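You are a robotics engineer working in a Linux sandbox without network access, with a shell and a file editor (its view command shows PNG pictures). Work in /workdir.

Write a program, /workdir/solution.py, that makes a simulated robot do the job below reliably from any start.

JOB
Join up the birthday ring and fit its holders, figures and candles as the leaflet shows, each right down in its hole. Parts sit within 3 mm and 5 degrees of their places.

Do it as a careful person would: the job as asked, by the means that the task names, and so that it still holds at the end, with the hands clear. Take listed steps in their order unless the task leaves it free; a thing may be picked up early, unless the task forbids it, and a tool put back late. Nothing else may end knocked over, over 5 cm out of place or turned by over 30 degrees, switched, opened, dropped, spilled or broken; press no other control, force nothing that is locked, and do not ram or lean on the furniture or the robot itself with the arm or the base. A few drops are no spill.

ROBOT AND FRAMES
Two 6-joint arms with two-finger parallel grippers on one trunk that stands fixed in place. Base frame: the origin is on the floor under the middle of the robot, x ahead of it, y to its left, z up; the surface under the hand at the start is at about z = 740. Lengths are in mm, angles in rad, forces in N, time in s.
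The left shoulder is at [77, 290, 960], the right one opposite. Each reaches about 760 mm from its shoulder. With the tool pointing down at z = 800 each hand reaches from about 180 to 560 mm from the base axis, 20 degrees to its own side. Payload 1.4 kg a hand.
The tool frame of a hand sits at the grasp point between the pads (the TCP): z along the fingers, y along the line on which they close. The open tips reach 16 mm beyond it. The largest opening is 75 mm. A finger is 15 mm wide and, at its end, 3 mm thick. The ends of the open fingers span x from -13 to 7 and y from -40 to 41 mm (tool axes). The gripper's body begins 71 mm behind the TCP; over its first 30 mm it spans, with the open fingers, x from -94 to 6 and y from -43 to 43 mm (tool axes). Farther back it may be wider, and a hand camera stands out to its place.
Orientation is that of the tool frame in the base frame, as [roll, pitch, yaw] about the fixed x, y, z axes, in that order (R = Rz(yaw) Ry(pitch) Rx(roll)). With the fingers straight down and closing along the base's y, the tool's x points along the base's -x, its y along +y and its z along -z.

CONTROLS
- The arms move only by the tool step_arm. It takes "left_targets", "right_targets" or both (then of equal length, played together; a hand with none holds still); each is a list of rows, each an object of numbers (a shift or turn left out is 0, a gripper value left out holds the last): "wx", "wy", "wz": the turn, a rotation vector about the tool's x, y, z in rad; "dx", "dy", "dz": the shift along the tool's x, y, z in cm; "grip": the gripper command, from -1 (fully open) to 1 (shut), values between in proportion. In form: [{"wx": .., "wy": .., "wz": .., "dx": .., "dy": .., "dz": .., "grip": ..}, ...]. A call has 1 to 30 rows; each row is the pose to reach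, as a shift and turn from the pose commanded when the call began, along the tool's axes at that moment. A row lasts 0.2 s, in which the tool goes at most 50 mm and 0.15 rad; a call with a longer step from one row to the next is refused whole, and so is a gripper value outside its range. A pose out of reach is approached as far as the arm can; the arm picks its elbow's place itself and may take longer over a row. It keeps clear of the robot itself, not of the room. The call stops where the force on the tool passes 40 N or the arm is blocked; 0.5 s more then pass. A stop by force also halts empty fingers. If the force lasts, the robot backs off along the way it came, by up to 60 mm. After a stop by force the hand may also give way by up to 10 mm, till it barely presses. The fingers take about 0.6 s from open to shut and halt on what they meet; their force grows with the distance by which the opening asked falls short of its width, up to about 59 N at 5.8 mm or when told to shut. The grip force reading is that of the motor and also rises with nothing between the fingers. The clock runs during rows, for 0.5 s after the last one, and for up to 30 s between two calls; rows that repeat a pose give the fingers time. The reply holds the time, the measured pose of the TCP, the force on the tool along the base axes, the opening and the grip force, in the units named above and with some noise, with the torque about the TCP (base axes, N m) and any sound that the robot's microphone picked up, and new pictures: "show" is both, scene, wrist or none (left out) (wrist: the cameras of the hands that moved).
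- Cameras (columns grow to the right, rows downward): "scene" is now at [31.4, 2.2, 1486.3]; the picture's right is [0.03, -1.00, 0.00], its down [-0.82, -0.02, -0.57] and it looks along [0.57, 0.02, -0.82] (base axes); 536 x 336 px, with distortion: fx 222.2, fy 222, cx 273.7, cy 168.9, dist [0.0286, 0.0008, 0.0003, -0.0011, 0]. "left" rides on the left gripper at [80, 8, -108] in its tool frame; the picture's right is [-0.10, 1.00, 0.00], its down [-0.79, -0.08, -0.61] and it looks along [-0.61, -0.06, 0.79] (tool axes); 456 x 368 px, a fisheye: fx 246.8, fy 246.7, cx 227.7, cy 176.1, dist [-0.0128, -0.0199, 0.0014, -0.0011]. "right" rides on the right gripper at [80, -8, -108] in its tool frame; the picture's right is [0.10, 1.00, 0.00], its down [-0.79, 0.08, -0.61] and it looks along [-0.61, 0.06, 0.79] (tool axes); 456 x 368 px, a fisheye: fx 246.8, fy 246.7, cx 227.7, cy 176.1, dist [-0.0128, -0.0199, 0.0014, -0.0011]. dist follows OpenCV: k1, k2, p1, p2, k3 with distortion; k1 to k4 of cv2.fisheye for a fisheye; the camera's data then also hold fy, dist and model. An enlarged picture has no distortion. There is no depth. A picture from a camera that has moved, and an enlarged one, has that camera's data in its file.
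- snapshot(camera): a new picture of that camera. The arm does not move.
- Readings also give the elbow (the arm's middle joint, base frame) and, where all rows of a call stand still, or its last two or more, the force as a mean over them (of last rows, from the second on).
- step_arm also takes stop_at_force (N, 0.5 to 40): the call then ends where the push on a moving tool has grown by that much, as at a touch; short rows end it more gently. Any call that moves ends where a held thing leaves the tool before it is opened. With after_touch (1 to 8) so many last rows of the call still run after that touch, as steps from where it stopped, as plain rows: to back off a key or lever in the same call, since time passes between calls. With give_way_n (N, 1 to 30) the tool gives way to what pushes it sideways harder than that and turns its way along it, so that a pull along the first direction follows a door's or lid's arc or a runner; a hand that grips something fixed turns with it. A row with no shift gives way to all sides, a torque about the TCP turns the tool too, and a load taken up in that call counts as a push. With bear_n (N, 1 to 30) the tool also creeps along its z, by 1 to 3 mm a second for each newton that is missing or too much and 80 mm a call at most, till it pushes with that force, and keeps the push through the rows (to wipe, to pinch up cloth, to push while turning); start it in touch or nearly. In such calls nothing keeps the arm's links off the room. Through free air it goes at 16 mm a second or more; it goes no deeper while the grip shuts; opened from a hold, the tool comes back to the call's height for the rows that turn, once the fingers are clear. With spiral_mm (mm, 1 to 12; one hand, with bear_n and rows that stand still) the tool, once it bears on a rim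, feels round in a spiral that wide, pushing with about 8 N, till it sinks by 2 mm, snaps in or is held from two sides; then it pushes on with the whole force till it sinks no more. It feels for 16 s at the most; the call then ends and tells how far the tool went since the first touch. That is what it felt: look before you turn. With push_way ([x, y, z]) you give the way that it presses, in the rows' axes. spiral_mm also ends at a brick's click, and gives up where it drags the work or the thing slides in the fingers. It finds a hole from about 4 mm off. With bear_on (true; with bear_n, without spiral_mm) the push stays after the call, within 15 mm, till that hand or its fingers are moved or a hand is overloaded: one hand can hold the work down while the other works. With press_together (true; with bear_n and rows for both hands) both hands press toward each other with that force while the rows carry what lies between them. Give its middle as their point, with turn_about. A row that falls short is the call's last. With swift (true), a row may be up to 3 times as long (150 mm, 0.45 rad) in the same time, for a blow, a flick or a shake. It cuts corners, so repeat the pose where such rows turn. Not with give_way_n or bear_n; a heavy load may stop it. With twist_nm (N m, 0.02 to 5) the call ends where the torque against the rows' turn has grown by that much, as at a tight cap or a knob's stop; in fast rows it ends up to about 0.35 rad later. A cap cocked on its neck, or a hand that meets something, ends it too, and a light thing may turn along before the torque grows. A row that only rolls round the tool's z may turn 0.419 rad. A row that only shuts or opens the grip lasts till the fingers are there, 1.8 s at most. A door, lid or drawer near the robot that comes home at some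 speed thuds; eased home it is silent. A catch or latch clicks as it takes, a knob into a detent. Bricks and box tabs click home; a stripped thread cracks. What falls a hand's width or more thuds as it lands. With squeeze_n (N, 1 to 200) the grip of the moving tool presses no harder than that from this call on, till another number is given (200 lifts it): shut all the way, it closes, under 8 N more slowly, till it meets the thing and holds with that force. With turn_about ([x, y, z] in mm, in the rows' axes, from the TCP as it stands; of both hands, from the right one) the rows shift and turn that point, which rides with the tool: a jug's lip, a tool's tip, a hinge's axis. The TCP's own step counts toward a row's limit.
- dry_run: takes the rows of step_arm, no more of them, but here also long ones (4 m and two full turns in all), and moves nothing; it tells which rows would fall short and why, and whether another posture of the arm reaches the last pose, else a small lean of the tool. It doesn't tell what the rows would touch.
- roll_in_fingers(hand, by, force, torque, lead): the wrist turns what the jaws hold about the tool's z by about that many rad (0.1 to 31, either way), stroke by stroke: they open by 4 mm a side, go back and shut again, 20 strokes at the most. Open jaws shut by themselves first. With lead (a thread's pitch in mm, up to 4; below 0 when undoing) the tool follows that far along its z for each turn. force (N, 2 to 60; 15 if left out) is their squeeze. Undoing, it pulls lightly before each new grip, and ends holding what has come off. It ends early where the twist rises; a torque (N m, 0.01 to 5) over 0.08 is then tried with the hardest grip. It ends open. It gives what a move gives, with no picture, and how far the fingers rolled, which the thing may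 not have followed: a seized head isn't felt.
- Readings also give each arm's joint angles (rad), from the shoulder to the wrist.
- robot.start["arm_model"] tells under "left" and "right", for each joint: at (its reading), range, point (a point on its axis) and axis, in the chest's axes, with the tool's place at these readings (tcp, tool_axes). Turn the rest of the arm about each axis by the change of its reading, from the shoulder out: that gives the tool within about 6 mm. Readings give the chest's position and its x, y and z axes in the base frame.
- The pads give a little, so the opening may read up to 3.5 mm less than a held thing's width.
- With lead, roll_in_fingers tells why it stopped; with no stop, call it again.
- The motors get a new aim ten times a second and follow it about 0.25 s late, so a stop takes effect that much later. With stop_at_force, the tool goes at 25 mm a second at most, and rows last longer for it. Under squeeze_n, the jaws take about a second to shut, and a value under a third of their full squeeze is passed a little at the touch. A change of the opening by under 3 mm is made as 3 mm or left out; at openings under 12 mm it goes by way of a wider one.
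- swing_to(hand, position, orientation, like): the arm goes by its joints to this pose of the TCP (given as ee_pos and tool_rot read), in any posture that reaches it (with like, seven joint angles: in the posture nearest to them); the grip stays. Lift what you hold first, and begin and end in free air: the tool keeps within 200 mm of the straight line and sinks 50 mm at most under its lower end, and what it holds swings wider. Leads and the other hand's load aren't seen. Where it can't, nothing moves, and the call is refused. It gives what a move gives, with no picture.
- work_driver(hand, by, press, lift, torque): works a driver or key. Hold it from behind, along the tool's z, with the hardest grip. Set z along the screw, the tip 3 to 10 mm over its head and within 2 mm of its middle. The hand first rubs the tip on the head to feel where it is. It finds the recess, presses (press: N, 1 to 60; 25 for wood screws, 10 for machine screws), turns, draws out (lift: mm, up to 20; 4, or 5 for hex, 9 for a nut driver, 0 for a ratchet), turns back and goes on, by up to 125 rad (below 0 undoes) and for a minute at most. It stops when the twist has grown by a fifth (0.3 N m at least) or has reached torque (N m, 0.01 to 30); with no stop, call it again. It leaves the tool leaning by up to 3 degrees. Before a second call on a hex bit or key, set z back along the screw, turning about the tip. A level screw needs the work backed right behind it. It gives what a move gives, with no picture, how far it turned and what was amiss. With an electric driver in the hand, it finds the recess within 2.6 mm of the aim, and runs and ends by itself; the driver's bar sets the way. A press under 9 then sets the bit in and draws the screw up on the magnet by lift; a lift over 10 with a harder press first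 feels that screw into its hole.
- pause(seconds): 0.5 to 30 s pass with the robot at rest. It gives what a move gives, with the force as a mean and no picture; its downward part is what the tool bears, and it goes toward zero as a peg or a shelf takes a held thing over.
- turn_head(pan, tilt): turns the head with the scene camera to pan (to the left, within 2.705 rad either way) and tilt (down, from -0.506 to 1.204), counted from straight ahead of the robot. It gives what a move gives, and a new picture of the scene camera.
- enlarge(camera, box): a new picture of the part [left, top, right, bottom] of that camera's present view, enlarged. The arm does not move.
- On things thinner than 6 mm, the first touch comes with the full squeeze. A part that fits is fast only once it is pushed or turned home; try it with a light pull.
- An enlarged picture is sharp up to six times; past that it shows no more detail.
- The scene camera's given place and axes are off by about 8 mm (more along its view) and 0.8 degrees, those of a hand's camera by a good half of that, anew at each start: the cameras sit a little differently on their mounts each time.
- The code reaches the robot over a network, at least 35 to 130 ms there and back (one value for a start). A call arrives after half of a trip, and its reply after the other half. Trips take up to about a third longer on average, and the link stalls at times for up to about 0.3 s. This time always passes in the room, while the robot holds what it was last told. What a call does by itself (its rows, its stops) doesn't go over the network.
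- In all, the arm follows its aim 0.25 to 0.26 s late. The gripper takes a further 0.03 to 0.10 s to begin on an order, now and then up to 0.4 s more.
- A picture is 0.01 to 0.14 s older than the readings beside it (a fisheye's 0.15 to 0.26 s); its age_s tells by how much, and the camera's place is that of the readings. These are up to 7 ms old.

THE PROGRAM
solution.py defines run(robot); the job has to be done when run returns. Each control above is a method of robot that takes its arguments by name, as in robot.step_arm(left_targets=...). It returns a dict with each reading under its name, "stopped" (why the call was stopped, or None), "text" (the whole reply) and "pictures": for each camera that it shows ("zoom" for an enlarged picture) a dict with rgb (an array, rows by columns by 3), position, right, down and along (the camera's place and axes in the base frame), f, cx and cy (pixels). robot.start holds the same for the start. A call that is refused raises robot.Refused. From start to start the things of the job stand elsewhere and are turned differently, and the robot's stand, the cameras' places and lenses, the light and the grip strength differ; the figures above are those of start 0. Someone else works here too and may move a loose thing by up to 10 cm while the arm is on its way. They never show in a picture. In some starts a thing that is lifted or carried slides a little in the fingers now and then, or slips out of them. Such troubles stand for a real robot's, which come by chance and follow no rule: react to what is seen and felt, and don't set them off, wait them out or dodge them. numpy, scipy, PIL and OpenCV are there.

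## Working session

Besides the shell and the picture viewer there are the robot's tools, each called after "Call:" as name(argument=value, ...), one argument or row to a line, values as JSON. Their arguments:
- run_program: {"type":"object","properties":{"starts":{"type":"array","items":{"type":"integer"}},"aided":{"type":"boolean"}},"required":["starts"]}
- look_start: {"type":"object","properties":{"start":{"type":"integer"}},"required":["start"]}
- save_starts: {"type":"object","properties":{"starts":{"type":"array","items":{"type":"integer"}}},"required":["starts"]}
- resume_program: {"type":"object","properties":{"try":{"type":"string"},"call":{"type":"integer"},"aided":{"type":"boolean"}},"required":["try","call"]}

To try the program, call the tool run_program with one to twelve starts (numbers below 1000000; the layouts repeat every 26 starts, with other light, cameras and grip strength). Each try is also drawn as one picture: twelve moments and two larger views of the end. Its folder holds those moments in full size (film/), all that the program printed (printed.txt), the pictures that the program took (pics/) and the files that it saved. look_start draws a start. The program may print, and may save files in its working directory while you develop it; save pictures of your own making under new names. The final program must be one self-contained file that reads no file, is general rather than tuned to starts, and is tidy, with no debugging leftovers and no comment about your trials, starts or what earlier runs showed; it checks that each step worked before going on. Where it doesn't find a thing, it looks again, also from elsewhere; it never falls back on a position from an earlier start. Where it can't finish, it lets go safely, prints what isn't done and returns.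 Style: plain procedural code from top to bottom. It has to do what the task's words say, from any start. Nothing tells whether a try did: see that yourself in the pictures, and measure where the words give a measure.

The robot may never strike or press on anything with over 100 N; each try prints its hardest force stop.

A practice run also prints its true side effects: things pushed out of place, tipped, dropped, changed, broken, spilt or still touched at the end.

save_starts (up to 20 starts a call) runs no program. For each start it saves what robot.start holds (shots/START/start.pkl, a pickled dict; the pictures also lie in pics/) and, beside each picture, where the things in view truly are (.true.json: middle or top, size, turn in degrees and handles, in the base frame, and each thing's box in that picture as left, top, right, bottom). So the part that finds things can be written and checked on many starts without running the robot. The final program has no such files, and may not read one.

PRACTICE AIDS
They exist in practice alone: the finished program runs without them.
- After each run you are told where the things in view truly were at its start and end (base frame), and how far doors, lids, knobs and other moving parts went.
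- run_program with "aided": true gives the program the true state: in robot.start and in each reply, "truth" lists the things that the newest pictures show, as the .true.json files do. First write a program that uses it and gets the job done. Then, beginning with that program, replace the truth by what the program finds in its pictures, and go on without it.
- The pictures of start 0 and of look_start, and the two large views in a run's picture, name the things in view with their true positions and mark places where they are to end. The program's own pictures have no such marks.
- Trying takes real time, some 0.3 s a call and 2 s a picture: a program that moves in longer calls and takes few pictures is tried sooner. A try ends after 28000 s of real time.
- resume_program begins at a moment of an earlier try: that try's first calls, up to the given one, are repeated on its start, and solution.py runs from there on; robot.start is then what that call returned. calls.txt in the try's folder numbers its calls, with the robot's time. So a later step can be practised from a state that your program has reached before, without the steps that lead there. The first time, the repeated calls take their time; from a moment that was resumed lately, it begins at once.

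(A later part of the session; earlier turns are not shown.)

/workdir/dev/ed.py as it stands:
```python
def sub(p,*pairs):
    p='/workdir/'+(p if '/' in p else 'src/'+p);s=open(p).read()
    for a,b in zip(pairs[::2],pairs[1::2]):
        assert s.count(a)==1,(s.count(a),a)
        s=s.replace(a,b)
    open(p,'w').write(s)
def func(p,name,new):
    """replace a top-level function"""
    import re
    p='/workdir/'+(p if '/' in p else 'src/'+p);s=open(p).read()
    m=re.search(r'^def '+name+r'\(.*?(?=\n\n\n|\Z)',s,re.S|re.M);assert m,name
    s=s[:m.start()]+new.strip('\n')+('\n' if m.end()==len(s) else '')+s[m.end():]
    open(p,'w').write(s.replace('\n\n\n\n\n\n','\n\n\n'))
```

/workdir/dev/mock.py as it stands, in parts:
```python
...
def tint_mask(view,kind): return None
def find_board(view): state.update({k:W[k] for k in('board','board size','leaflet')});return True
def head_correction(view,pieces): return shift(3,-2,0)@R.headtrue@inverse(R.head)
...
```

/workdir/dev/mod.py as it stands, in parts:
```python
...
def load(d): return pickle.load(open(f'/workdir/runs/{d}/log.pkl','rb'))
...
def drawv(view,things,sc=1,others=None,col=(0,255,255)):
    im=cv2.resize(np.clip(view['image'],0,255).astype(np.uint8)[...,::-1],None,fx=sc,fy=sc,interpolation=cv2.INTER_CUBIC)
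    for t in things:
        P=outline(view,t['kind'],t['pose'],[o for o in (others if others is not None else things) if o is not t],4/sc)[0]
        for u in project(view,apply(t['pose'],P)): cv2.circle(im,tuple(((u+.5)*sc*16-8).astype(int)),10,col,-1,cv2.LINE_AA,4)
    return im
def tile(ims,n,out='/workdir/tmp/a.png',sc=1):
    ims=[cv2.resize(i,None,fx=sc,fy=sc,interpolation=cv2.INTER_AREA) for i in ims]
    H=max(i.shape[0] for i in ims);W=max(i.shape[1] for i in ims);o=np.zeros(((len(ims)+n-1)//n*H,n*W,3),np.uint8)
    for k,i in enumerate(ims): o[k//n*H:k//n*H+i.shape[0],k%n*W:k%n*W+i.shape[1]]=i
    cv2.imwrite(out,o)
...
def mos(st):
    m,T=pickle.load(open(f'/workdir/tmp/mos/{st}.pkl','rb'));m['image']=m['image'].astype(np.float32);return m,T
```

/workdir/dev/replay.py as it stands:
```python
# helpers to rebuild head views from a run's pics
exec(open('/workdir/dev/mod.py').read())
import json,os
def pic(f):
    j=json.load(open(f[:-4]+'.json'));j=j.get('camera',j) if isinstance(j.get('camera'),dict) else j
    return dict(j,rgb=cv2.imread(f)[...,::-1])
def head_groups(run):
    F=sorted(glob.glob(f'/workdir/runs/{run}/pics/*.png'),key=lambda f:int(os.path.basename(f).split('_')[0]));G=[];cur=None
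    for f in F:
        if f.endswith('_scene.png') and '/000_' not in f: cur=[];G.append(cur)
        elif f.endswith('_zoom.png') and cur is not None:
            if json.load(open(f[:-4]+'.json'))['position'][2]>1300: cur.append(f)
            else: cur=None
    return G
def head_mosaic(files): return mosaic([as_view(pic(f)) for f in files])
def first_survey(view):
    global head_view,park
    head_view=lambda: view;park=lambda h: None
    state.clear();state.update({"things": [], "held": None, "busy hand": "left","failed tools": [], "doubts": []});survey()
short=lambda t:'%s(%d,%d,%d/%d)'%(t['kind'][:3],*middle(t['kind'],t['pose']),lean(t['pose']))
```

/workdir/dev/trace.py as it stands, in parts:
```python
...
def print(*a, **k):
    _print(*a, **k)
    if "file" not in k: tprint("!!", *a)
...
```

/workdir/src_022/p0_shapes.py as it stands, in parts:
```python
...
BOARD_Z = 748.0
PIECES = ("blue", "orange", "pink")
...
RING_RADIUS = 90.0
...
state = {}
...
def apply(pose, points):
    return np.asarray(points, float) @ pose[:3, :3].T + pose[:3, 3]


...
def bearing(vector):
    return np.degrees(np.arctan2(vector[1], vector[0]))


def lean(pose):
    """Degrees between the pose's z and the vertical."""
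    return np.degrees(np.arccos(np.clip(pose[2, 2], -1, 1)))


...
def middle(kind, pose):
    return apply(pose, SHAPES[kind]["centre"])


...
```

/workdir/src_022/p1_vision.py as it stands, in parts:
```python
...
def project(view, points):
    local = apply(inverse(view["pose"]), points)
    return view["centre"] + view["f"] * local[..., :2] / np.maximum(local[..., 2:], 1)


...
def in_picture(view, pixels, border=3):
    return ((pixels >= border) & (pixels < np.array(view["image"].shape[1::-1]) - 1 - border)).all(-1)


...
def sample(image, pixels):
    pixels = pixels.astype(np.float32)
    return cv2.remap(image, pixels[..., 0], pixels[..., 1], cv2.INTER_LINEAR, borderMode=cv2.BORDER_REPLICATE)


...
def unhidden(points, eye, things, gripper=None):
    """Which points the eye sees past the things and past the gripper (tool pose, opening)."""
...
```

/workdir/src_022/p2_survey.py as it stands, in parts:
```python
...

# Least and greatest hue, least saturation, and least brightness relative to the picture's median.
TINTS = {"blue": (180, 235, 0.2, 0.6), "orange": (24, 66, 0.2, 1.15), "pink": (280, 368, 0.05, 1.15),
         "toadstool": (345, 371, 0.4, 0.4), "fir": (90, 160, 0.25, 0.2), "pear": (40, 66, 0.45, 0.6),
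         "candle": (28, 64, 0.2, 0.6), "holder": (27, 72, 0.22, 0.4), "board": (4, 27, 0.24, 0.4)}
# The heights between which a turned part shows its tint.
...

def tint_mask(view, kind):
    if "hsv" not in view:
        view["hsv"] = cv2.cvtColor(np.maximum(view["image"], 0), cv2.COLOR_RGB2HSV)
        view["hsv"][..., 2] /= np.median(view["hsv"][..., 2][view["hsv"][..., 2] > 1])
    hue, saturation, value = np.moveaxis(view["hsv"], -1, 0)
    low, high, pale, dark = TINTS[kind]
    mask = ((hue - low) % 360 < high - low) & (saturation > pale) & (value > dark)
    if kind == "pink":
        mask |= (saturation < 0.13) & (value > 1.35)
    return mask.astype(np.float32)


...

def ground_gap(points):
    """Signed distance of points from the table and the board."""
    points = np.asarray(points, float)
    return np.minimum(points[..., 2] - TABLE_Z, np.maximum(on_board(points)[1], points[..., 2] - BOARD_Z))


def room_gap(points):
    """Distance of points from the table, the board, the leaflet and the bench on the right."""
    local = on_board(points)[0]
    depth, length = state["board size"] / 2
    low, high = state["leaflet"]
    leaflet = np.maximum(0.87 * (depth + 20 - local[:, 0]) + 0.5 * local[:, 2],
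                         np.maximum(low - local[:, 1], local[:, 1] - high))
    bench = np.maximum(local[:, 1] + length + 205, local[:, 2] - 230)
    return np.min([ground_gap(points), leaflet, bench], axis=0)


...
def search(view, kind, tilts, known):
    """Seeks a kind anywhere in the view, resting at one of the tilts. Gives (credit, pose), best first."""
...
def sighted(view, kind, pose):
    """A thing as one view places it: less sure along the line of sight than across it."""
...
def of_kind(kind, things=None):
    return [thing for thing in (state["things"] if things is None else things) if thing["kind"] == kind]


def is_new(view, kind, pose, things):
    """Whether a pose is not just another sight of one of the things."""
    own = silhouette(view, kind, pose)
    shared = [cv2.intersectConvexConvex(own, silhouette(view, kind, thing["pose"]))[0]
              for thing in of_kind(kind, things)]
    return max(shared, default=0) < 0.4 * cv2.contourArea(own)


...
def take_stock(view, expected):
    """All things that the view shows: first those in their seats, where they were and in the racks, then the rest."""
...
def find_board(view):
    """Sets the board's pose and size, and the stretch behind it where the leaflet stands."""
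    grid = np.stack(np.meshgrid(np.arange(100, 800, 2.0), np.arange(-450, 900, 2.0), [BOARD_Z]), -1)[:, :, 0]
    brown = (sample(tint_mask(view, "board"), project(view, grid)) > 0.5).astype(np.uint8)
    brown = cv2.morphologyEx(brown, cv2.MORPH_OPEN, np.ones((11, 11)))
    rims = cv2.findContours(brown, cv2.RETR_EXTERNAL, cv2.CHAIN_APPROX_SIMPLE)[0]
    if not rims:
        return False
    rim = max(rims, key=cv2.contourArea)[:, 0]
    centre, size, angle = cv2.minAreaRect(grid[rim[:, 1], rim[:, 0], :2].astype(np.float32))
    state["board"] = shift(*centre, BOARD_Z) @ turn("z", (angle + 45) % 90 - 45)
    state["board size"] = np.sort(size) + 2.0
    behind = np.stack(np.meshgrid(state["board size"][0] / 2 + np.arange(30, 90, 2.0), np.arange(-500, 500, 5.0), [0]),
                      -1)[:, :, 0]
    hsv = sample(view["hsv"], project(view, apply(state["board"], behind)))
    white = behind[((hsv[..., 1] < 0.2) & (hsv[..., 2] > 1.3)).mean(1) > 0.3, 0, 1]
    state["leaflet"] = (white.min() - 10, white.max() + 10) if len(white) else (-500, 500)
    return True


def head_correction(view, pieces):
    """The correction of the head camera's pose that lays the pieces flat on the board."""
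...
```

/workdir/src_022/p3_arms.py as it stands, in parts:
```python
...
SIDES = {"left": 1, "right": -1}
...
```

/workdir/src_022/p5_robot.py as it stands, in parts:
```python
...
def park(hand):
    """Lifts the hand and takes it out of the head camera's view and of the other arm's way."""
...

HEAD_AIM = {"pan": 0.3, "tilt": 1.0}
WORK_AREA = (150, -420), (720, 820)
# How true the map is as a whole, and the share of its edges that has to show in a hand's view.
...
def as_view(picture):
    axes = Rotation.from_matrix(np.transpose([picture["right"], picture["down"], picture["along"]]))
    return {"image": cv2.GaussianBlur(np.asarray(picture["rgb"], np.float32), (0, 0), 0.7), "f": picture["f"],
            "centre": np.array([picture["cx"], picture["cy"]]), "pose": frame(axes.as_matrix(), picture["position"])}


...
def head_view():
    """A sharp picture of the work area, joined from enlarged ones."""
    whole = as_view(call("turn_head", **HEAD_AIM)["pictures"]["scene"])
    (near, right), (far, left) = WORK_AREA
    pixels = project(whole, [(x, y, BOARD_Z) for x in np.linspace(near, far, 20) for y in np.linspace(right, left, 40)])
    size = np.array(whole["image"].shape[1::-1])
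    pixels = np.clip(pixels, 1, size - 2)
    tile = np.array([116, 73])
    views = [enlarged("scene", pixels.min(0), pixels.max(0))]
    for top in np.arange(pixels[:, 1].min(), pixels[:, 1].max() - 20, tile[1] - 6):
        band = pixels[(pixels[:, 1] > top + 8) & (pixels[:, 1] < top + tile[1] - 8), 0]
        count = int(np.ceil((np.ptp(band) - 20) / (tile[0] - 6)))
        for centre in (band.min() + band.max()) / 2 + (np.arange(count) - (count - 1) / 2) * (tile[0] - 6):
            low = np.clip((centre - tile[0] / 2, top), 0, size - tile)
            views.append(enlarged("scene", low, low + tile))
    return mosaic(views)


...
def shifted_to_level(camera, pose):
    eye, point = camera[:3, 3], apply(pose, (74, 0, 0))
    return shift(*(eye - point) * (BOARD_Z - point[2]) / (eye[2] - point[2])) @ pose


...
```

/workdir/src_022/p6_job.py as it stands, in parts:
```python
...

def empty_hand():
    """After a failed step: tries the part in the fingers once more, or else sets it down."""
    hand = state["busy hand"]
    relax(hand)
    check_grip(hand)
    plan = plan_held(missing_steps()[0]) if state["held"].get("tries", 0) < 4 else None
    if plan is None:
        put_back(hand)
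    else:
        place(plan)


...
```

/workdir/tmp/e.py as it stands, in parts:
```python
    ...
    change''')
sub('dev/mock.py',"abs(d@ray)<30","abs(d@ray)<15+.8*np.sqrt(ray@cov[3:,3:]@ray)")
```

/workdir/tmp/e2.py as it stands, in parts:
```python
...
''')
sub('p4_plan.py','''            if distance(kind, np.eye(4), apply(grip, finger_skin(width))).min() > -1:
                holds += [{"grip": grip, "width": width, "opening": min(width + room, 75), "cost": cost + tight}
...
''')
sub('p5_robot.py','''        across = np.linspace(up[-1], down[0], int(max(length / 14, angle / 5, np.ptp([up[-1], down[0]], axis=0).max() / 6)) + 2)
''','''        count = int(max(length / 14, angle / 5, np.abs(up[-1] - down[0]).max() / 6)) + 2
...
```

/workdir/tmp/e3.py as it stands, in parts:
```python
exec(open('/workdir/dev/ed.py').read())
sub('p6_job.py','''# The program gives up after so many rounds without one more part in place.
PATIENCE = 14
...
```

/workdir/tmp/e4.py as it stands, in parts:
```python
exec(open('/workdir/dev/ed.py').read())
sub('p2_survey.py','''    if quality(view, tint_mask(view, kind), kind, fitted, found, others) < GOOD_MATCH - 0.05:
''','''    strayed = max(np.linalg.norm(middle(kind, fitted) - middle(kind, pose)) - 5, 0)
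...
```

View /workdir/tmp/a.png

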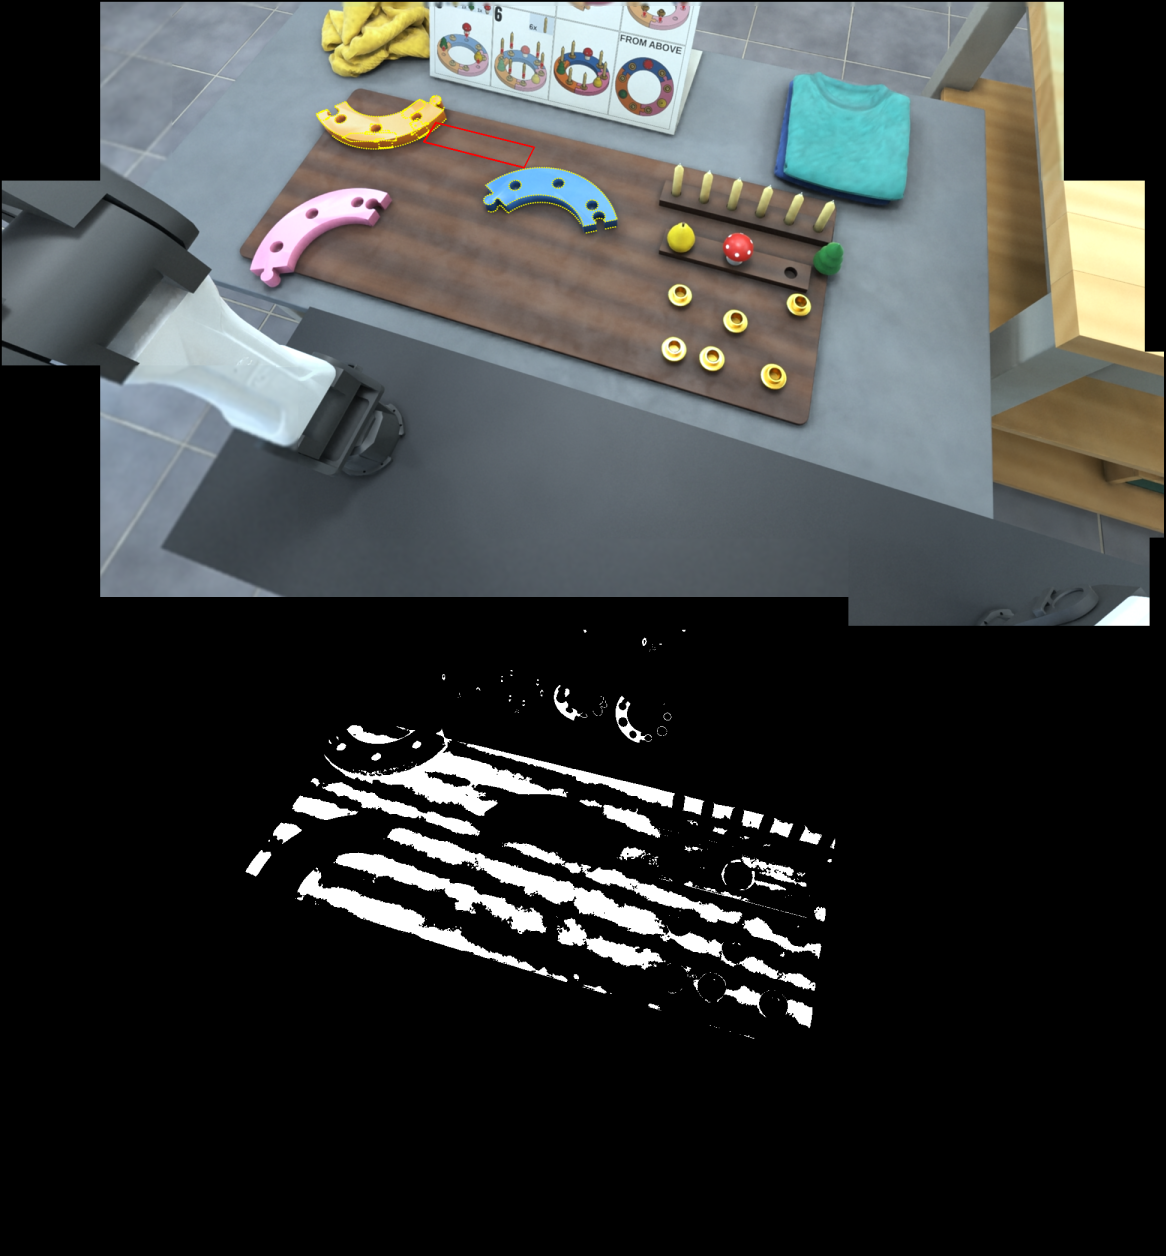

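```bash
cd /workdir; cat > tmp/mkheads.py <<'E'
# caches first-survey mosaics of all runs as tmp/heads/START.pkl (jpg-free, uint8)
exec(open('/workdir/dev/replay.py').read())
os.makedirs('/workdir/tmp/heads',exist_ok=True)
for d in sorted(glob.glob('/workdir/runs/02[0-9]_start*')):
    st=int(d.split('start')[-1]);f=f'/workdir/tmp/heads/{st}.pkl'
    if os.path.exists(f): continue
    G=head_groups(os.path.basename(d))
    if not G or len(G[0])<8: print('none',d);continue
    v=head_mosaic(G[0]);v['image']=v['image'].astype(np.float16);pickle.dump(v,open(f,'wb'))
for st in range(26):
    f=f'/workdir/tmp/heads/{st}.pkl'
    if not os.path.exists(f): v=mos(st)[0];v={k:v[k] for k in('image','f','centre','pose')};v['image']=v['image'].astype(np.float16);pickle.dump(v,open(f,'wb'))
E
python3 tmp/mkheads.py; ls tmp/heads | wc -l; cat >> dev/replay.py <<'E'
def heads(sel=None):
    for st in sorted(int(os.path.basename(f)[:-4]) for f in glob.glob('/workdir/tmp/heads/*.pkl')):
        if sel is None or st in sel:
            v=pickle.load(open(f'/workdir/tmp/heads/{st}.pkl','rb'));v['image']=v['image'].astype(np.float32);yield st,v
def layout(st): return pickle.load(open(f'/workdir/tmp/mos/{st%26}.world','rb'))
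E
cat > tmp/q4.py <<'E'
exec(open('/workdir/dev/replay.py').read())
R=[]
for st,v in heads():
    W=layout(st);d,l=W['board size']/2
    g=lambda xs,ys,z: np.median(sample(v['image'],project(v,apply(W['board'],[(x,y,z) for x in xs for y in ys]))[None])[0],0)
    B=g(np.linspace(-d+15,d-15,30),np.linspace(-l+15,l-15,60),0);T=g(np.linspace(-d+10,d-10,30),np.linspace(-l-120,-l-20,20),-8)
    R.append(np.r_[st,B[1],np.log(B[0]/B[1]),np.log(B[2]/B[1]),T[1],np.log(T[0]/T[1]),np.log(T[2]/T[1]),W['board size'],np.median(v['image'].max(2)[v['image'].max(2)>1])])
R=np.array(R);R=np.c_[R,R[:,2]-R[:,5],R[:,3]-R[:,6],R[:,1]/R[:,4],R[:,1]/R[:,9]]
print('st Bg Br Bb Tg Tr Tb size size med dr db B/T B/med')
for q in (0,5,50,95,100): print(np.percentile(R,q,axis=0))
print(R[R[:,0]==48])
E
python3 tmp/q4.py
```

```text
55
st Bg Br Bb Tg Tr Tb size size med dr db B/T B/med
[  0.    76.75   0.15  -0.27 114.82  -0.11  -0.1  318.   774.96 114.5    0.25  -0.17   0.64   0.64]
[  2.7   79.56   0.26  -0.22 120.16  -0.    -0.06 318.   777.09 119.21   0.25  -0.16   0.64   0.66]
[ 27.    97.26   0.3   -0.17 147.12   0.04  -0.02 320.   779.52 140.62   0.26  -0.15   0.66   0.69]
[ 59.2  122.2    0.35  -0.13 179.3    0.08   0.03 324.07 786.82 170.3    0.27  -0.14   0.68   0.75]
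[ 66.   131.71   0.39  -0.09 202.94   0.12   0.06 328.   788.   188.75   0.28  -0.14   0.69   0.79]
[[ 48.   103.27   0.15  -0.09 156.82  -0.11   0.06 321.72 780.09 130.12   0.25  -0.15   0.66   0.79]]
```

Call:
save_starts(
  starts=[1000,1001,1002,1003,1004,1005,1006,1007,1008,1009,1010,1011,1012,1013,1014,1015,1016,1017,1018,1019],
)

```text
shots/1000: start.pkl, pics/000_scene.true.json, pics/000_right.true.json, pics/000_left.true.json
shots/1001: start.pkl, pics/000_scene.true.json, pics/000_right.true.json, pics/000_left.true.json
shots/1002: start.pkl, pics/000_scene.true.json, pics/000_right.true.json, pics/000_left.true.json
shots/1003: start.pkl, pics/000_scene.true.json, pics/000_right.true.json, pics/000_left.true.json
shots/1004: start.pkl, pics/000_scene.true.json, pics/000_right.true.json, pics/000_left.true.json
shots/1005: start.pkl, pics/000_scene.true.json, pics/000_right.true.json, pics/000_left.true.json
shots/1006: start.pkl, pics/000_scene.true.json, pics/000_right.true.json, pics/000_left.true.json
shots/1007: start.pkl, pics/000_scene.true.json, pics/000_right.true.json, pics/000_left.true.json
shots/1008: start.pkl, pics/000_scene.true.json, pics/000_right.true.json, pics/000_left.true.json
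shots/1009: start.pkl, pics/000_scene.true.json, pics/000_right.true.json, pics/000_left.true.json
shots/1010: start.pkl, pics/000_scene.true.json, pics/000_right.true.json, pics/000_left.true.json
shots/1011: start.pkl, pics/000_scene.true.json, pics/000_right.true.json, pics/000_left.true.json
shots/1012: start.pkl, pics/000_scene.true.json, pics/000_right.true.json, pics/000_left.true.json
shots/1013: start.pkl, pics/000_scene.true.json, pics/000_right.true.json, pics/000_left.true.json
shots/1014: start.pkl, pics/000_scene.true.json, pics/000_right.true.json, pics/000_left.true.json
shots/1015: start.pkl, pics/000_scene.true.json, pics/000_right.true.json, pics/000_left.true.json
shots/1016: start.pkl, pics/000_scene.true.json, pics/000_right.true.json, pics/000_left.true.json
shots/1017: start.pkl, pics/000_scene.true.json, pics/000_right.true.json, pics/000_left.true.json
shots/1018: start.pkl, pics/000_scene.true.json, pics/000_right.true.json, pics/000_left.true.json
shots/1019: start.pkl, pics/000_scene.true.json, pics/000_right.true.json, pics/000_left.true.json
```

```bash
cd /workdir; cat > tmp/q5.py <<'E'
exec(open('/workdir/dev/replay.py').read())
for run in sorted(glob.glob('/workdir/runs/02[01]_start*/trace.pkl'))[::2]:
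    V=pickle.load(open(run,'rb'))[1];R={'left':[],'right':[]}
    for v in V:
        if v['tag']=='head' or v['f']>420: continue
        state.update(v['world']);im=cv2.imdecode(v['jpg'],1).astype(np.float32);v['image']=im
        d,l=state['board size']/2-15
        P=apply(state['board'],[(x,y,1) for x in np.linspace(-d,d,15) for y in np.linspace(-l,l,37)])
        P=P[in_picture(v,project(v,P))]
        P=P[unhidden(P,v['pose'][:3,3],v['things'],v['gripper'])]
        if len(P)<10: continue
        B=np.median(sample(im,project(v,P)[None])[0],0);R[v['tag']].append((len(P),np.log(B[0]/B[1]),np.log(B[2]/B[1]),B[1]/np.median(im.max(2))))
    print(run[-12:-10],*['%s n%d min%d r %.2f±%.2f b %.2f±%.2f v %.2f±%.2f |'%(h[0],len(r),np.min(r,0)[0],*np.c_[np.mean(r,0),np.std(r,0)][1:].ravel()) for h,r in R.items() if r])
print('start pictures')
R=[]
for st in range(1000,1020):
    S=pickle.load(open(f'/workdir/shots/{st}/start.pkl','rb'));W=layout(st);d,l=W['board size']/2-25;r=[]
    for c in ('scene','left','right'):
        v=as_view(S['pictures'][c]);P=apply(W['board'],[(x,y,1) for x in np.linspace(-d,d,25) for y in np.linspace(-l,l,57)]);p=project(v,P);p=p[(np.linalg.norm(p-v['centre'],axis=1)<130)]
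        C=sample(v['image'],p[None])[0];k=(np.log(C[:,0]/C[:,2])>.15)&(np.log(C[:,0]/C[:,2])<.8);B=np.median(C[k],0);r+=[np.log(B[0]/B[1]),np.log(B[2]/B[1])]
    R.append(r)
print(np.percentile(R,(0,50,100),axis=0))
E
python3 tmp/q5.py 2>&1 | tail -20
```

```text
26 l n90 min18 r 0.29±0.02 b -0.14±0.02 v 0.70±0.07 | r n23 min85 r 0.27±0.01 b -0.12±0.01 v 0.79±0.04 |
29 l n87 min29 r 0.38±0.02 b -0.24±0.02 v 0.66±0.05 | r n15 min32 r 0.34±0.03 b -0.25±0.03 v 0.75±0.08 |
32 l n46 min18 r 0.32±0.01 b -0.18±0.02 v 0.70±0.08 |
34 l n119 min17 r 0.32±0.02 b -0.17±0.02 v 0.67±0.04 | r n8 min105 r 0.28±0.01 b -0.18±0.01 v 0.80±0.06 |
40 l n90 min23 r 0.32±0.02 b -0.18±0.02 v 0.67±0.05 | r n19 min31 r 0.32±0.03 b -0.19±0.02 v 0.75±0.07 |
42 l n120 min28 r 0.32±0.02 b -0.18±0.02 v 0.69±0.07 |
39 l n109 min12 r 0.31±0.02 b -0.19±0.02 v 0.74±0.15 | r n3 min219 r 0.27±0.02 b -0.13±0.01 v 0.84±0.06 |
44 l n97 min15 r 0.26±0.01 b -0.15±0.02 v 0.74±0.09 |
47 l n171 min14 r 0.34±0.02 b -0.19±0.01 v 0.69±0.07 | r n15 min81 r 0.28±0.03 b -0.20±0.02 v 0.83±0.08 |
62 l n77 min34 r 0.35±0.02 b -0.23±0.02 v 0.68±0.05 |
start pictures
Traceback (most recent call last):
  File "/workdir/tmp/q5.py", line 20, in <module>
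    C=sample(v['image'],p[None])[0];k=(np.log(C[:,0]/C[:,2])>.15)&(np.log(C[:,0]/C[:,2])<.8);B=np.median(C[k],0);r+=[np.log(B[0]/B[1]),np.log(B[2]/B[1])]
      ~~~~~~^^^^^^^^^^^^^^^^^^^^
  File "<string>", line 304, in sample
cv2.error: OpenCV(4.12.0) /io/opencv/modules/imgproc/src/imgwarp.cpp:1703: error: (-215:Assertion failed) !_map1.empty() in function 'remap'
```

```bash
cd /workdir; cat > tmp/e5.py <<'E'
exec(open('/workdir/dev/ed.py').read())
sub('p2_survey.py','''# Least and greatest hue, least saturation, and least brightness relative to the picture's median.
''','''# The board's colour serves to even out each picture's colour cast and brightness.
BOARD_COLOUR = np.array([0.93, 0.69, 0.585])
# Least and greatest hue, least saturation and least brightness.
''','''"board": (4, 27, 0.24, 0.4)}''','''"board": (2, 29, 0.2, 0.4)}''',
'''def tint_mask(view, kind):
    if "hsv" not in view:
        view["hsv"] = cv2.cvtColor(np.maximum(view["image"], 0), cv2.COLOR_RGB2HSV)
        view["hsv"][..., 2] /= np.median(view["hsv"][..., 2][view["hsv"][..., 2] > 1])
''','''def colour_gains(view):
    """The factors that give the board its usual colour or, where it is not known, make the room grey."""
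    if "board" in state:
        points = board_grid(20, 25, 1)
        points = points[in_picture(view, project(view, points))]
        points = points[unhidden(points, view["pose"][:3, 3], state["things"], view.get("gripper"))]
        if len(points) > 10:
            return BOARD_COLOUR / np.median(sample(view["image"], project(view, points)[None])[0], axis=0)
    return 1 / np.median(view["image"][view["image"].max(2) > 1], axis=0)


def tint_mask(view, kind):
    if "hsv" not in view:
        gains = colour_gains(view).astype(np.float32)
        view["hsv"] = cv2.cvtColor(np.maximum(view["image"], 0) * gains, cv2.COLOR_RGB2HSV)
''','''def ground_gap(points):''','''def board_grid(margin, step, height):
    """Points all over the board, at a height above it."""
    depth, length = state["board size"] / 2 - margin
    return apply(state["board"], [(x, y, height) for x in np.arange(-depth, depth + 1, step)
                                  for y in np.arange(-length, length + 1, step)])


def ground_gap(points):''',
'''    if not rims:
        return False
    rim = max(rims, key=cv2.contourArea)[:, 0]
    centre, size, angle = cv2.minAreaRect(grid[rim[:, 1], rim[:, 0], :2].astype(np.float32))
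''','''    rim = max(rims, key=cv2.contourArea, default=np.zeros((1, 1, 2), int))[:, 0]
    centre, size, angle = cv2.minAreaRect(grid[rim[:, 1], rim[:, 0], :2].astype(np.float32))
    if min(size) < 2 * RING_RADIUS + 80:
        raise RuntimeError("the board is not in sight")
''','''if len(white) else (-500, 500)
    return True
''','''if len(white) else (-500, 500)
''')
sub('p4_plan.py','''    depth, length = state["board size"] / 2
    points = apply(state["board"], [(x, y, 8) for x in np.arange(30 - depth, depth - 29, 20)
                                    for y in np.arange(30 - length, length - 29, 20)])
''','''    points = board_grid(30, 20, 8)
''')
func('p5_robot.py','survey','''
def anchor_map(view):
    """Finds the board and the ring pieces, and from them how far off the head camera's pose is."""
    find_board(dict(view))
    best = [(kind, *result) for kind in PIECES for result in search(view, kind, [0], [])[:1]]
    pieces = [sighted(view, kind, pose) for kind, score, pose in best if score > 0.65]
    correction = head_correction(view, pieces)
    find_board(dict(view, pose=correction @ view["pose"]))
    for piece in pieces:
        piece["pose"] = shifted_to_level(correction @ view["pose"], correction @ piece["pose"])
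    state["head"], state["things"] = correction, pieces


def forget_map():
    """Has the map made anew, with the head aimed otherwise."""
    state.pop("board", None)
    state.update({"head": None, "things": [], "doubts": [], "aims": state["aims"][1:] + state["aims"][:1]})
    for hand in SIDES:
        state[hand]["ready"] = False


def survey():
    """Parks the arms and maps all things anew with the head camera."""
    for hand in sorted(SIDES, key=lambda hand: hand != state["busy hand"]):
        park(hand)
    view = head_view()
    if state["head"] is None:
        anchor_map(view)
    view["pose"] = state["head"] @ view["pose"]
    # The second round knows what hides what.
    state["things"], state["map is fresh"] = take_stock(view, take_stock(view, state["things"])), True
''')
sub('p5_robot.py','''HEAD_AIM = {"pan": 0.3, "tilt": 1.0}
''','''HEAD_AIMS = [{"pan": 0.3, "tilt": 1.0}, {"pan": 0.15, "tilt": 0.9}, {"pan": 0.45, "tilt": 0.95}]
''','''**HEAD_AIM)''','''**state["aims"][0])''')
sub('p6_job.py','''                  "failed tools": [], "doubts": []})''','''                  "failed tools": [], "doubts": [], "head": None, "aims": HEAD_AIMS})''',
'''                empty_hand()
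            survey()
''','''                empty_hand()
            if most_done < 2 and vain_rounds % 3 == 2:
                forget_map()
            survey()
''')
sub('dev/replay.py','''"doubts": []});survey()''','''"doubts": [],"head":None,"left":{},"right":{}});survey()''')
sub('dev/mock.py','''('board','board size','leaflet')});return True''','''('board','board size','leaflet')})''')
E
python3 tmp/e5.py; cat > tmp/q6.py <<'E'
# board finding on all heads, also with extra casts
exec(open('/workdir/dev/replay.py').read())
R=[];R2=[]
for st,v in heads():
    W=layout(st);state.pop('board',None);state['things']=[]
    find_board(dict(v));r=np.r_[st,(state['board']-W['board'])[:2,3],bearing(state['board'][:3,0]),state['board size'],state['leaflet']]
    g0=1 / np.median(v["image"][v["image"].max(2) > 1], axis=0);g=colour_gains(v)
    find_board(dict(v));R.append(np.r_[r,state['board size'],state['leaflet'],g0/g])
R=np.array(R)
for q in (0,5,50,95,100): print(np.percentile(R,q,axis=0))
print(R[R[:,0]==48]);print(R[(R[:,8]>335)|(R[:,9]>800)|(R[:,4]>335)|(R[:,5]>800)])
E
python3 tmp/q6.py
```

```text
Traceback (most recent call last):
  File "/workdir/tmp/q6.py", line 6, in <module>
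    find_board(dict(v));r=np.r_[st,(state['board']-W['board'])[:2,3],bearing(state['board'][:3,0]),state['board size'],state['leaflet']]
    ~~~~~~~~~~^^^^^^^^^
  File "<string>", line 926, in find_board
RuntimeError: the board is not in sight
```

```bash
cd /workdir; cat > tmp/q7.py <<'E'
exec(open('/workdir/dev/replay.py').read())
R=[]
for st,v in heads():
    W=layout(st);state.update({k:W[k] for k in('board','board size')});state['things']=[]
    g=colour_gains(v);g0=1 / np.median(v["image"][v["image"].max(2) > 1], axis=0)
    grid = np.stack(np.meshgrid(np.arange(100, 800, 10.0), np.arange(-450, 900, 10.0), [BOARD_Z]), -1)[:, :, 0]
    C=sample(v['image'],project(v,grid)).reshape(-1,3);C=C[C.max(1)>1]
    g1=1/np.median(C,0)
    L=np.log(C/C[:,1:2]+1e-3);g2=1/np.exp(np.median(L,0))/np.median(C[:,1])
    f=lambda a:np.r_[np.log(a/g*g[1]/a[1])[[0,2]],a[1]/g[1]]
    R.append(np.r_[st,f(g0),f(g1),f(g2)])
R=np.array(R)
for q in (0,5,50,95,100): print(np.percentile(R,q,axis=0))
E
python3 tmp/q7.py
```

```text
[ 0.   -0.25  0.01  1.04 -0.21  0.03  0.97 -0.07   nan  0.97]
[ 2.7  -0.24  0.03  1.06 -0.17  0.03  1.   -0.06   nan  1.  ]
[27.   -0.18  0.1   1.24 -0.07  0.11  1.06 -0.05   nan  1.06]
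[59.2  -0.07  0.13  1.38 -0.04  0.17  1.2  -0.04   nan  1.2 ]
[66.   -0.05  0.15  1.39 -0.03  0.18  1.26 -0.03   nan  1.26]/workdir/tmp/q7.py:9: RuntimeWarning: invalid value encountered in log
  L=np.log(C/C[:,1:2]+1e-3);g2=1/np.exp(np.median(L,0))/np.median(C[:,1])
```

```bash
cd /workdir; cat > tmp/e6.py <<'E'
exec(open('/workdir/dev/ed.py').read())
sub('p2_survey.py','''    return 1 / np.median(view["image"][view["image"].max(2) > 1], axis=0)
''','''    colours = view["image"][view["image"].min(2) > 1][::7]
    return 1 / np.median(colours / colours[:, 1:2], axis=0) / np.median(colours[:, 1])
''')
E
python3 tmp/e6.py; sed -i 's/g0=1 \/ np.median(v\["image"\]\[v\["image"\].max(2) > 1\], axis=0);g=colour_gains(v)/g=colour_gains(v);b=state.pop("board");g0=colour_gains(v);state["board"]=b/' tmp/q6.py; python3 tmp/q6.py
```

```text
[   0.    -19.21  -20.01   -1.07  309.7   757.52 -510.    185.    312.    756.   -255.    185.      0.99    1.03    1.04]
[   2.7   -16.53  -11.51   -0.95  315.39  769.25 -510.    200.    315.77  769.51 -251.5   195.      1.01    1.06    1.07]
[  27.     -0.27    1.07    0.    322.    781.23 -255.    505.    322.    782.9  -230.    220.      1.17    1.24    1.24]
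[  59.2    17.09   17.51    0.64  329.55  798.25 -173.5   505.    330.88  797.92 -160.    280.      1.3     1.37    1.38]
[  66.     25.21   25.71    1.39  335.98  806.45 -140.    505.    336.42  805.49 -140.    305.      1.31    1.39    1.39]
[[  48.     23.71   -7.05    0.38  326.06  786.06 -295.    505.    326.28  786.16 -140.    305.      1.26    1.32    1.35]]
[[  18.     10.53    9.3     0.35  329.47  801.22 -255.    200.    330.4   801.14 -255.    200.      1.04    1.08    1.11]
 [  21.     25.21   25.71   -1.02  335.98  804.09 -250.    280.    336.42  805.49 -250.    205.      1.13    1.18    1.19]
 [  49.     15.19    1.07   -0.18  332.8   806.45 -290.    505.    332.    796.   -245.    210.      1.31    1.37    1.38]]
```

```bash
cd /workdir; cat > tmp/sv6.py <<'E'
# sv6.py k n | sv6.py s starts..: whole first survey on cached heads, compared with the layout's saved map
exec(open('/workdir/dev/replay.py').read())
cv2.setNumThreads(1)
for i,(st,v) in enumerate(heads(list(map(int,sys.argv[2:])) if sys.argv[1]=='s' else None)):
    if sys.argv[1]!='s' and i%int(sys.argv[2])!=int(sys.argv[1]): continue
    t0=time.time();first_survey(v);T=state['things'];W=layout(st);old=W['things']
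    same=lambda t,o:t['kind']==o['kind'] and np.linalg.norm(middle(t['kind'],t['pose'])-middle(t['kind'],o['pose']))<14 and abs(lean(t['pose'])-lean(o['pose']))<12
    a=[short(t) for t in T if not any(same(t,o) for o in old)];b=[short(t) for t in old if not any(same(t,o) for o in T)]
    print(st,len(T),'%d,%d'%tuple(state['board size']),'%d..%d'%state['leaflet'],'%.0fs'%(time.time()-t0),*(['| new',*a,'| old',*b] if a or b else []),flush=True)
E
(OMP_NUM_THREADS=1 python3 tmp/sv6.py 0 2 > tmp/o1.txt 2>&1 &  OMP_NUM_THREADS=1 python3 tmp/sv6.py 1 2 > tmp/o2.txt 2>&1; wait); cat tmp/o1.txt tmp/o2.txt | sort -n | awk '{printf "%s; ", $0}' | cut -c1-3500
```

```text
Still running in the background as job /tmp/bash_jobs.1000/01749d065691 (pid 11272).
```

```bash
cd /workdir; awk '$2>80 && $2<330' runs/022_start54/calls.txt | awk '{printf "%s:%s%s ", $1, substr($4,1,1), ($4=="step_arm"?"@"int($2):"")}' | cut -c1-1800; cat tmp/st.py | head -30 | cut -c1-200
```

```text
38:s@80 39:s@83 40:s@86 41:e 42:s@90 43:e 44:s@94 45:s@98 46:s@101 47:s@102 48:s@103 49:s@107 50:e 51:s@111 52:s@115 53:e 54:s@118 55:e 56:s@120 57:s@124 58:s@131 59:s@133 60:s@137 61:e 62:e 63:s@141 64:e 65:e 66:s@144 67:e 68:e 69:s@149 70:e 71:e 72:s@153 73:e 74:e 75:s@158 76:e 77:e 78:s@162 79:e 80:e 81:s@166 82:e 83:e 84:s@171 85:s@172 86:s@174 87:s@177 88:e 89:e 90:s@181 91:e 92:e 93:s@185 94:e 95:e 96:s@188 97:e 98:e 99:s@193 100:e 101:e 102:s@198 103:e 104:e 105:s@202 106:e 107:e 108:s@207 109:e 110:e 111:s@212 112:e 113:e 114:s@217 115:s@218 116:s@224 117:s@228 118:s@231 119:e 120:s@234 121:e 122:s@238 123:s@241 124:s@244 125:s@245 126:s@246 127:s@250 128:e 129:s@252 130:s@256 131:s 132:t 133:e 134:e 135:e 136:e 137:e 138:e 139:e 140:e 141:e 142:e 143:e 144:e 145:e 146:s@271 147:s@275 148:e 149:s@278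 150:e 151:s@282 152:e 153:s@284 154:s@288 155:s@294 156:s@297 157:s@300 158:e 159:e 160:s@304 161:e 162:e 163:s@308 164:e 165:e 166:s@312 167:e 168:e 169:s@316 170:e 171:e 172:s@321 173:e 174:e 175:s@322 176:s@323 177:s@327 178:e 179:e 
# st.py RUNPREFIX..: per kind: descents per placement, time
import sys,glob,re,collections
R=collections.defaultdict(list)
for p in sys.argv[1:]:
  for d in sorted(glob.glob(f'/workdir/runs/{p}_*')):
    cur=None
    for l in open(d+'/trace.txt'):
        m=re.search(r'PLACE #\d+ (\w+)',l)
        if m: cur=[m.group(1),0,None,[]]
        m=re.search(r'offset beside ([\d.]+) above ([-\d.]+)',l)
        if m and cur:
            a=float(m.group(2));cur[3].append(a)
        m=re.search(r'ease \[\s*([-\d.]+)\s+([-\d.]+)\s+([-\d.]+)\s*\] err \[\s*([-\d.]+)\s+([-\d.]+)\s+([-\d.]+)',l)
        if m and cur and float(m.group(3))<-7 and float(m.group(6))>2.5 and cur[3] and cur[3][-1]>{'orange':21,'pink':21,'candle':16}.get(cur[0],13): cur[1]+=1
        if cur and ('placed;' in l or '!!' in l):
            if cur[3] and 'drop' not in l: R[cur[0]].append(str(cur[1])+('!' if '!!' in l else ''))
            cur=None
for k,v in R.items(): print(k,len(v),dict(sorted(collections.Counter(v).items())))
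```

```bash
cd /workdir; cat /tmp/bash_jobs.1000/01749d065691/stdout; python3 tmp/st.py 020 021
```

```text
0 20 320,781 -210..240 34s; 1 20 322,780 -230..220 46s; 2 20 320,786 -230..210 28s; 3 20 321,779 -240..205 41s; 4 20 321,779 -215..240 28s; 5 20 321,777 -240..210 29s; 6 20 322,778 -240..215 61s | new hol(280,-156,752/173) | old hol(284,-154,750/68); 7 20 321,779 -245..210 30s; 8 20 320,778 -175..270 26s; 9 20 333,780 -220..225 25s; 10 20 321,781 -245..200 50s | new can(473,613,795/132) | old can(537,43,792/1); 11 20 320,776 -215..225 46s; 12 20 317,779 -195..255 52s; 13 20 323,780 -210..240 31s; 14 20 320,780 -250..190 46s; 15 20 322,781 -180..255 52s; 16 20 320,788 -225..220 29s; 17 20 322,780 -250..190 46s | new can(575,353,801/43) | old can(540,-55,792/0); 18 20 322,780 -250..195 50s; 19 20 320,780 -170..280 31s; 20 20 326,781 -225..225 30s; 21 20 322,779 -240..200 65s | new can(490,576,794/132) | old can(485,9,792/0); 22 20 322,781 -140..300 46s | new can(511,483,796/134) | old can(480,18,792/0); 23 20 320,790 -240..200 50s | new can(499,533,795/134) | old can(548,-44,792/2); 24 20 322,780 -240..215 25s; 25 20 321,780 -160..280 42s; 26 20 321,781 -210..240 33s; 27 20 326,780 -230..225 30s; 28 20 321,788 -230..215 27s | new ora(557,595,758/0) pin(313,556,758/0) | old ora(573,595,758/0) pin(329,557,758/0); 29 20 321,781 -240..205 46s | new can(523,-73,755/0) fig(448,-71,753/0) toa(448,-71,777/0) fir(434,-181,783/0) pea(449,3,782/0) can(523,-52,791/0) can(523,-93,792/0) can(521,-173,792/0) can(522,-133,792/0) can(524,-12,791/0) can(525,27,792/0) hol(357,-139,760/0) hol(399,-14,760/0) hol(372,-70,760/0) hol(306,6,760/0) hol(314,-61,760/0) hol(322,-215,751/65) | old toa(462,-63,777/0) fir(450,-173,784/1) pea(463,12,781/0) can(537,-123,792/0) can(537,-83,792/0) can(537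,-43,792/0) can(537,-163,792/0) can(537,-3,792/0) can(538,36,792/0) hol(413,-6,760/0) hol(372,-131,760/1) hol(386,-62,760/1) hol(328,-54,760/0) hol(319,12,760/0) hol(338,-208,751/64) can(537,-63,755/0) fig(462,-63,753/0); 30 20 320,780 -210..240 26s; 32 20 322,780 -240..215 42s; 33 20 321,782 -245..205 26s; 34 20 321,780 -175..270 27s; 37 20 319,779 -215..225 27s | new can(522,-42,791/0) | old can(536,-38,792/0); 38 20 321,780 -195..255 28s; 39 20 322,781 -210..240 25s | new can(471,36,755/0) fig(395,37,753/0) toa(395,38,777/0) fir(359,-98,775/0) pea(396,113,782/0) can(470,-23,792/0) can(471,97,791/0) can(469,-63,791/0) can(471,56,792/0) can(472,137,792/0) can(470,16,792/0) hol(255,-103,752/0) hol(247,13,760/0) hol(314,-17,760/0) hol(320,39,760/0) | old toa(410,44,777/0) fir(379,-93,776/1) pea(409,119,781/0) can(486,-14,792/0) can(487,-54,792/0) can(484,66,792/0) can(483,146,792/0) can(485,26,792/0) can(484,106,792/0) hol(275,-101,752/0) hol(262,14,760/0) hol(334,42,760/0) hol(330,-14,760/0) can(485,46,755/0) fig(409,44,753/0); 40 20 321,779 -250..190 49s; 41 20 322,782 -180..260 28s | new ora(580,515,758/0) pin(335,491,758/0) | old ora(595,507,758/0) pin(349,486,758/0); 42 20 320,790 -225..220 26s | new can(488,42,755/0) fig(412,43,753/0) blu(454,206,758/0) ora(520,660,758/0) pin(361,646,758/0) toa(412,42,777/0) fir(434,-79,783/0) can(487,-17,792/0) can(487,62,791/0) can(487,-57,791/0) can(488,142,792/0) can(487,22,792/0) can(488,102,791/0) hol(269,43,760/0) hol(352,49,760/0) hol(288,104,760/0) hol(306,-98,752/0) hol(338,117,760/0) | old blu(444,196,758/0) ora(511,649,758/0) pin(352,635,758/0) toa(402,32,777/0) fir(424,-88,784/1) can(476,-67,792/0) can(477,-27,792/0) can(477,132,792/0) can(477,92,792/0) can(477,12,792/0) can(477,52,792/0) hol(296,-107,752/1) hol(259,33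,760
orange 20 {'0': 12, '1': 4, '2': 2, '3': 2}
pink 21 {'0': 15, '1': 2, '2': 3, '9!': 1}
holder 116 {'0': 110, '1': 3, '2': 1, '8!': 2}
toadstool 18 {'0': 17, '2': 1}
fir 18 {'0': 15, '1': 2, '2': 1}
pear 17 {'0': 17}
candle 108 {'0': 95, '0!': 2, '1': 7, '1!': 1, '2!': 1, '7!': 1, '8!': 1}
```

```bash
cd /workdir; cat tmp/o1.txt tmp/o2.txt | sort -n | awk '$1>42' | cut -c1-110 | tr '\n' ';'; echo; cat > tmp/q8.py <<'E'
exec(open('/workdir/dev/replay.py').read())
cv2.setNumThreads(1);_s=search;ims=[]
def search(view,kind,tilts,known):
    r=_s(view,kind,tilts,known);sel=list(known);o=[]
    for q,p in r:
        if is_new(view,kind,p,sel):
            o.append('%d@%d'%(100*q,lean(p)));sel.append(dict(kind=kind,pose=p))
            if kind==K and len(o)==1 and len(of_kind(kind,known))>3:
                c=project(view,middle(kind,p)).astype(int);im=drawv(view,[sel[-1]],3,known);ims.append(im[max(3*c[1]-130,0):3*c[1]+130,3*c[0]-160:3*c[0]+160])
    if kind==K: print(kind[:3]+('S' if not tilts[0] else 'N' if tilts[0]==22 else 'L')+':'+'/'.join(o[:7]),end=' ')
    return r
K=sys.argv[1]
for st,v in heads(list(map(int,sys.argv[2:]))): print('\n',st,end=' ');first_survey(v)
tile(ims[:12],4)
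E
OMP_NUM_THREADS=1 python3 tmp/q8.py candle 10 22 23
```

```text
43 20 321,781 -250..195 28s;44 20 322,780 -250..195 30s;45 20 321,778 -170..280 28s | new can(532,-119,755/0) fig(457,-119,753/0) blu(479,146,758/0) ora(520,410,758/0;46 20 324,780 -225..220 29s;47 20 322,781 -240..200 43s;48 20 321,780 -140..300 29s | new ora(480,560,758/0) pin(291,547,758/0) can(487,48,792/0) | old ora(471,570,75;49 20 319,778 -235..205 30s | new can(530,-110,755/0) fig(455,-110,753/0) blu(476,154,758/0) ora(557,476,758/0;50 20 322,780 -240..210 36s;51 20 321,778 -160..280 28s;54 20 321,783 -230..215 29s | new ora(559,598,758/0) | old ora(573,595,758/0);55 20 321,780 -240..200 33s | new toa(448,-67,777/0) fir(435,-176,783/0) pea(449,8,782/0) can(523,-128,792/0) ;58 20 321,780 -240..215 41s;62 20 321,781 -245..200 22s | new can(526,41,755/0) fig(450,42,753/0) blu(473,307,758/0) ora(514,572,758/0) pi;63 20 321,780 -215..225 24s;66 20 321,780 -250..190 38s;

 10 canS:92@1/91@2/91@1/90@1/87@3/74@0 canS:74@0 canL:62@88 canN:97@46/89@17/80@45/79@46/73@42/66@49 
 22 canS:99@2/96@2/90@2/78@0/70@2/67@2/55@2 canS:78@0/70@2/67@2/55@2 canL:59@81 canN:91@44/89@14/83@22/79@42/73@30/71@46/70@43 
 23 canS:96@1/96@1/88@1/76@3/76@1/69@4 canS:76@3/76@1/69@4 canL:64@90 canN:90@44/87@20/84@24/83@29/82@44/78@44/73@45 
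```

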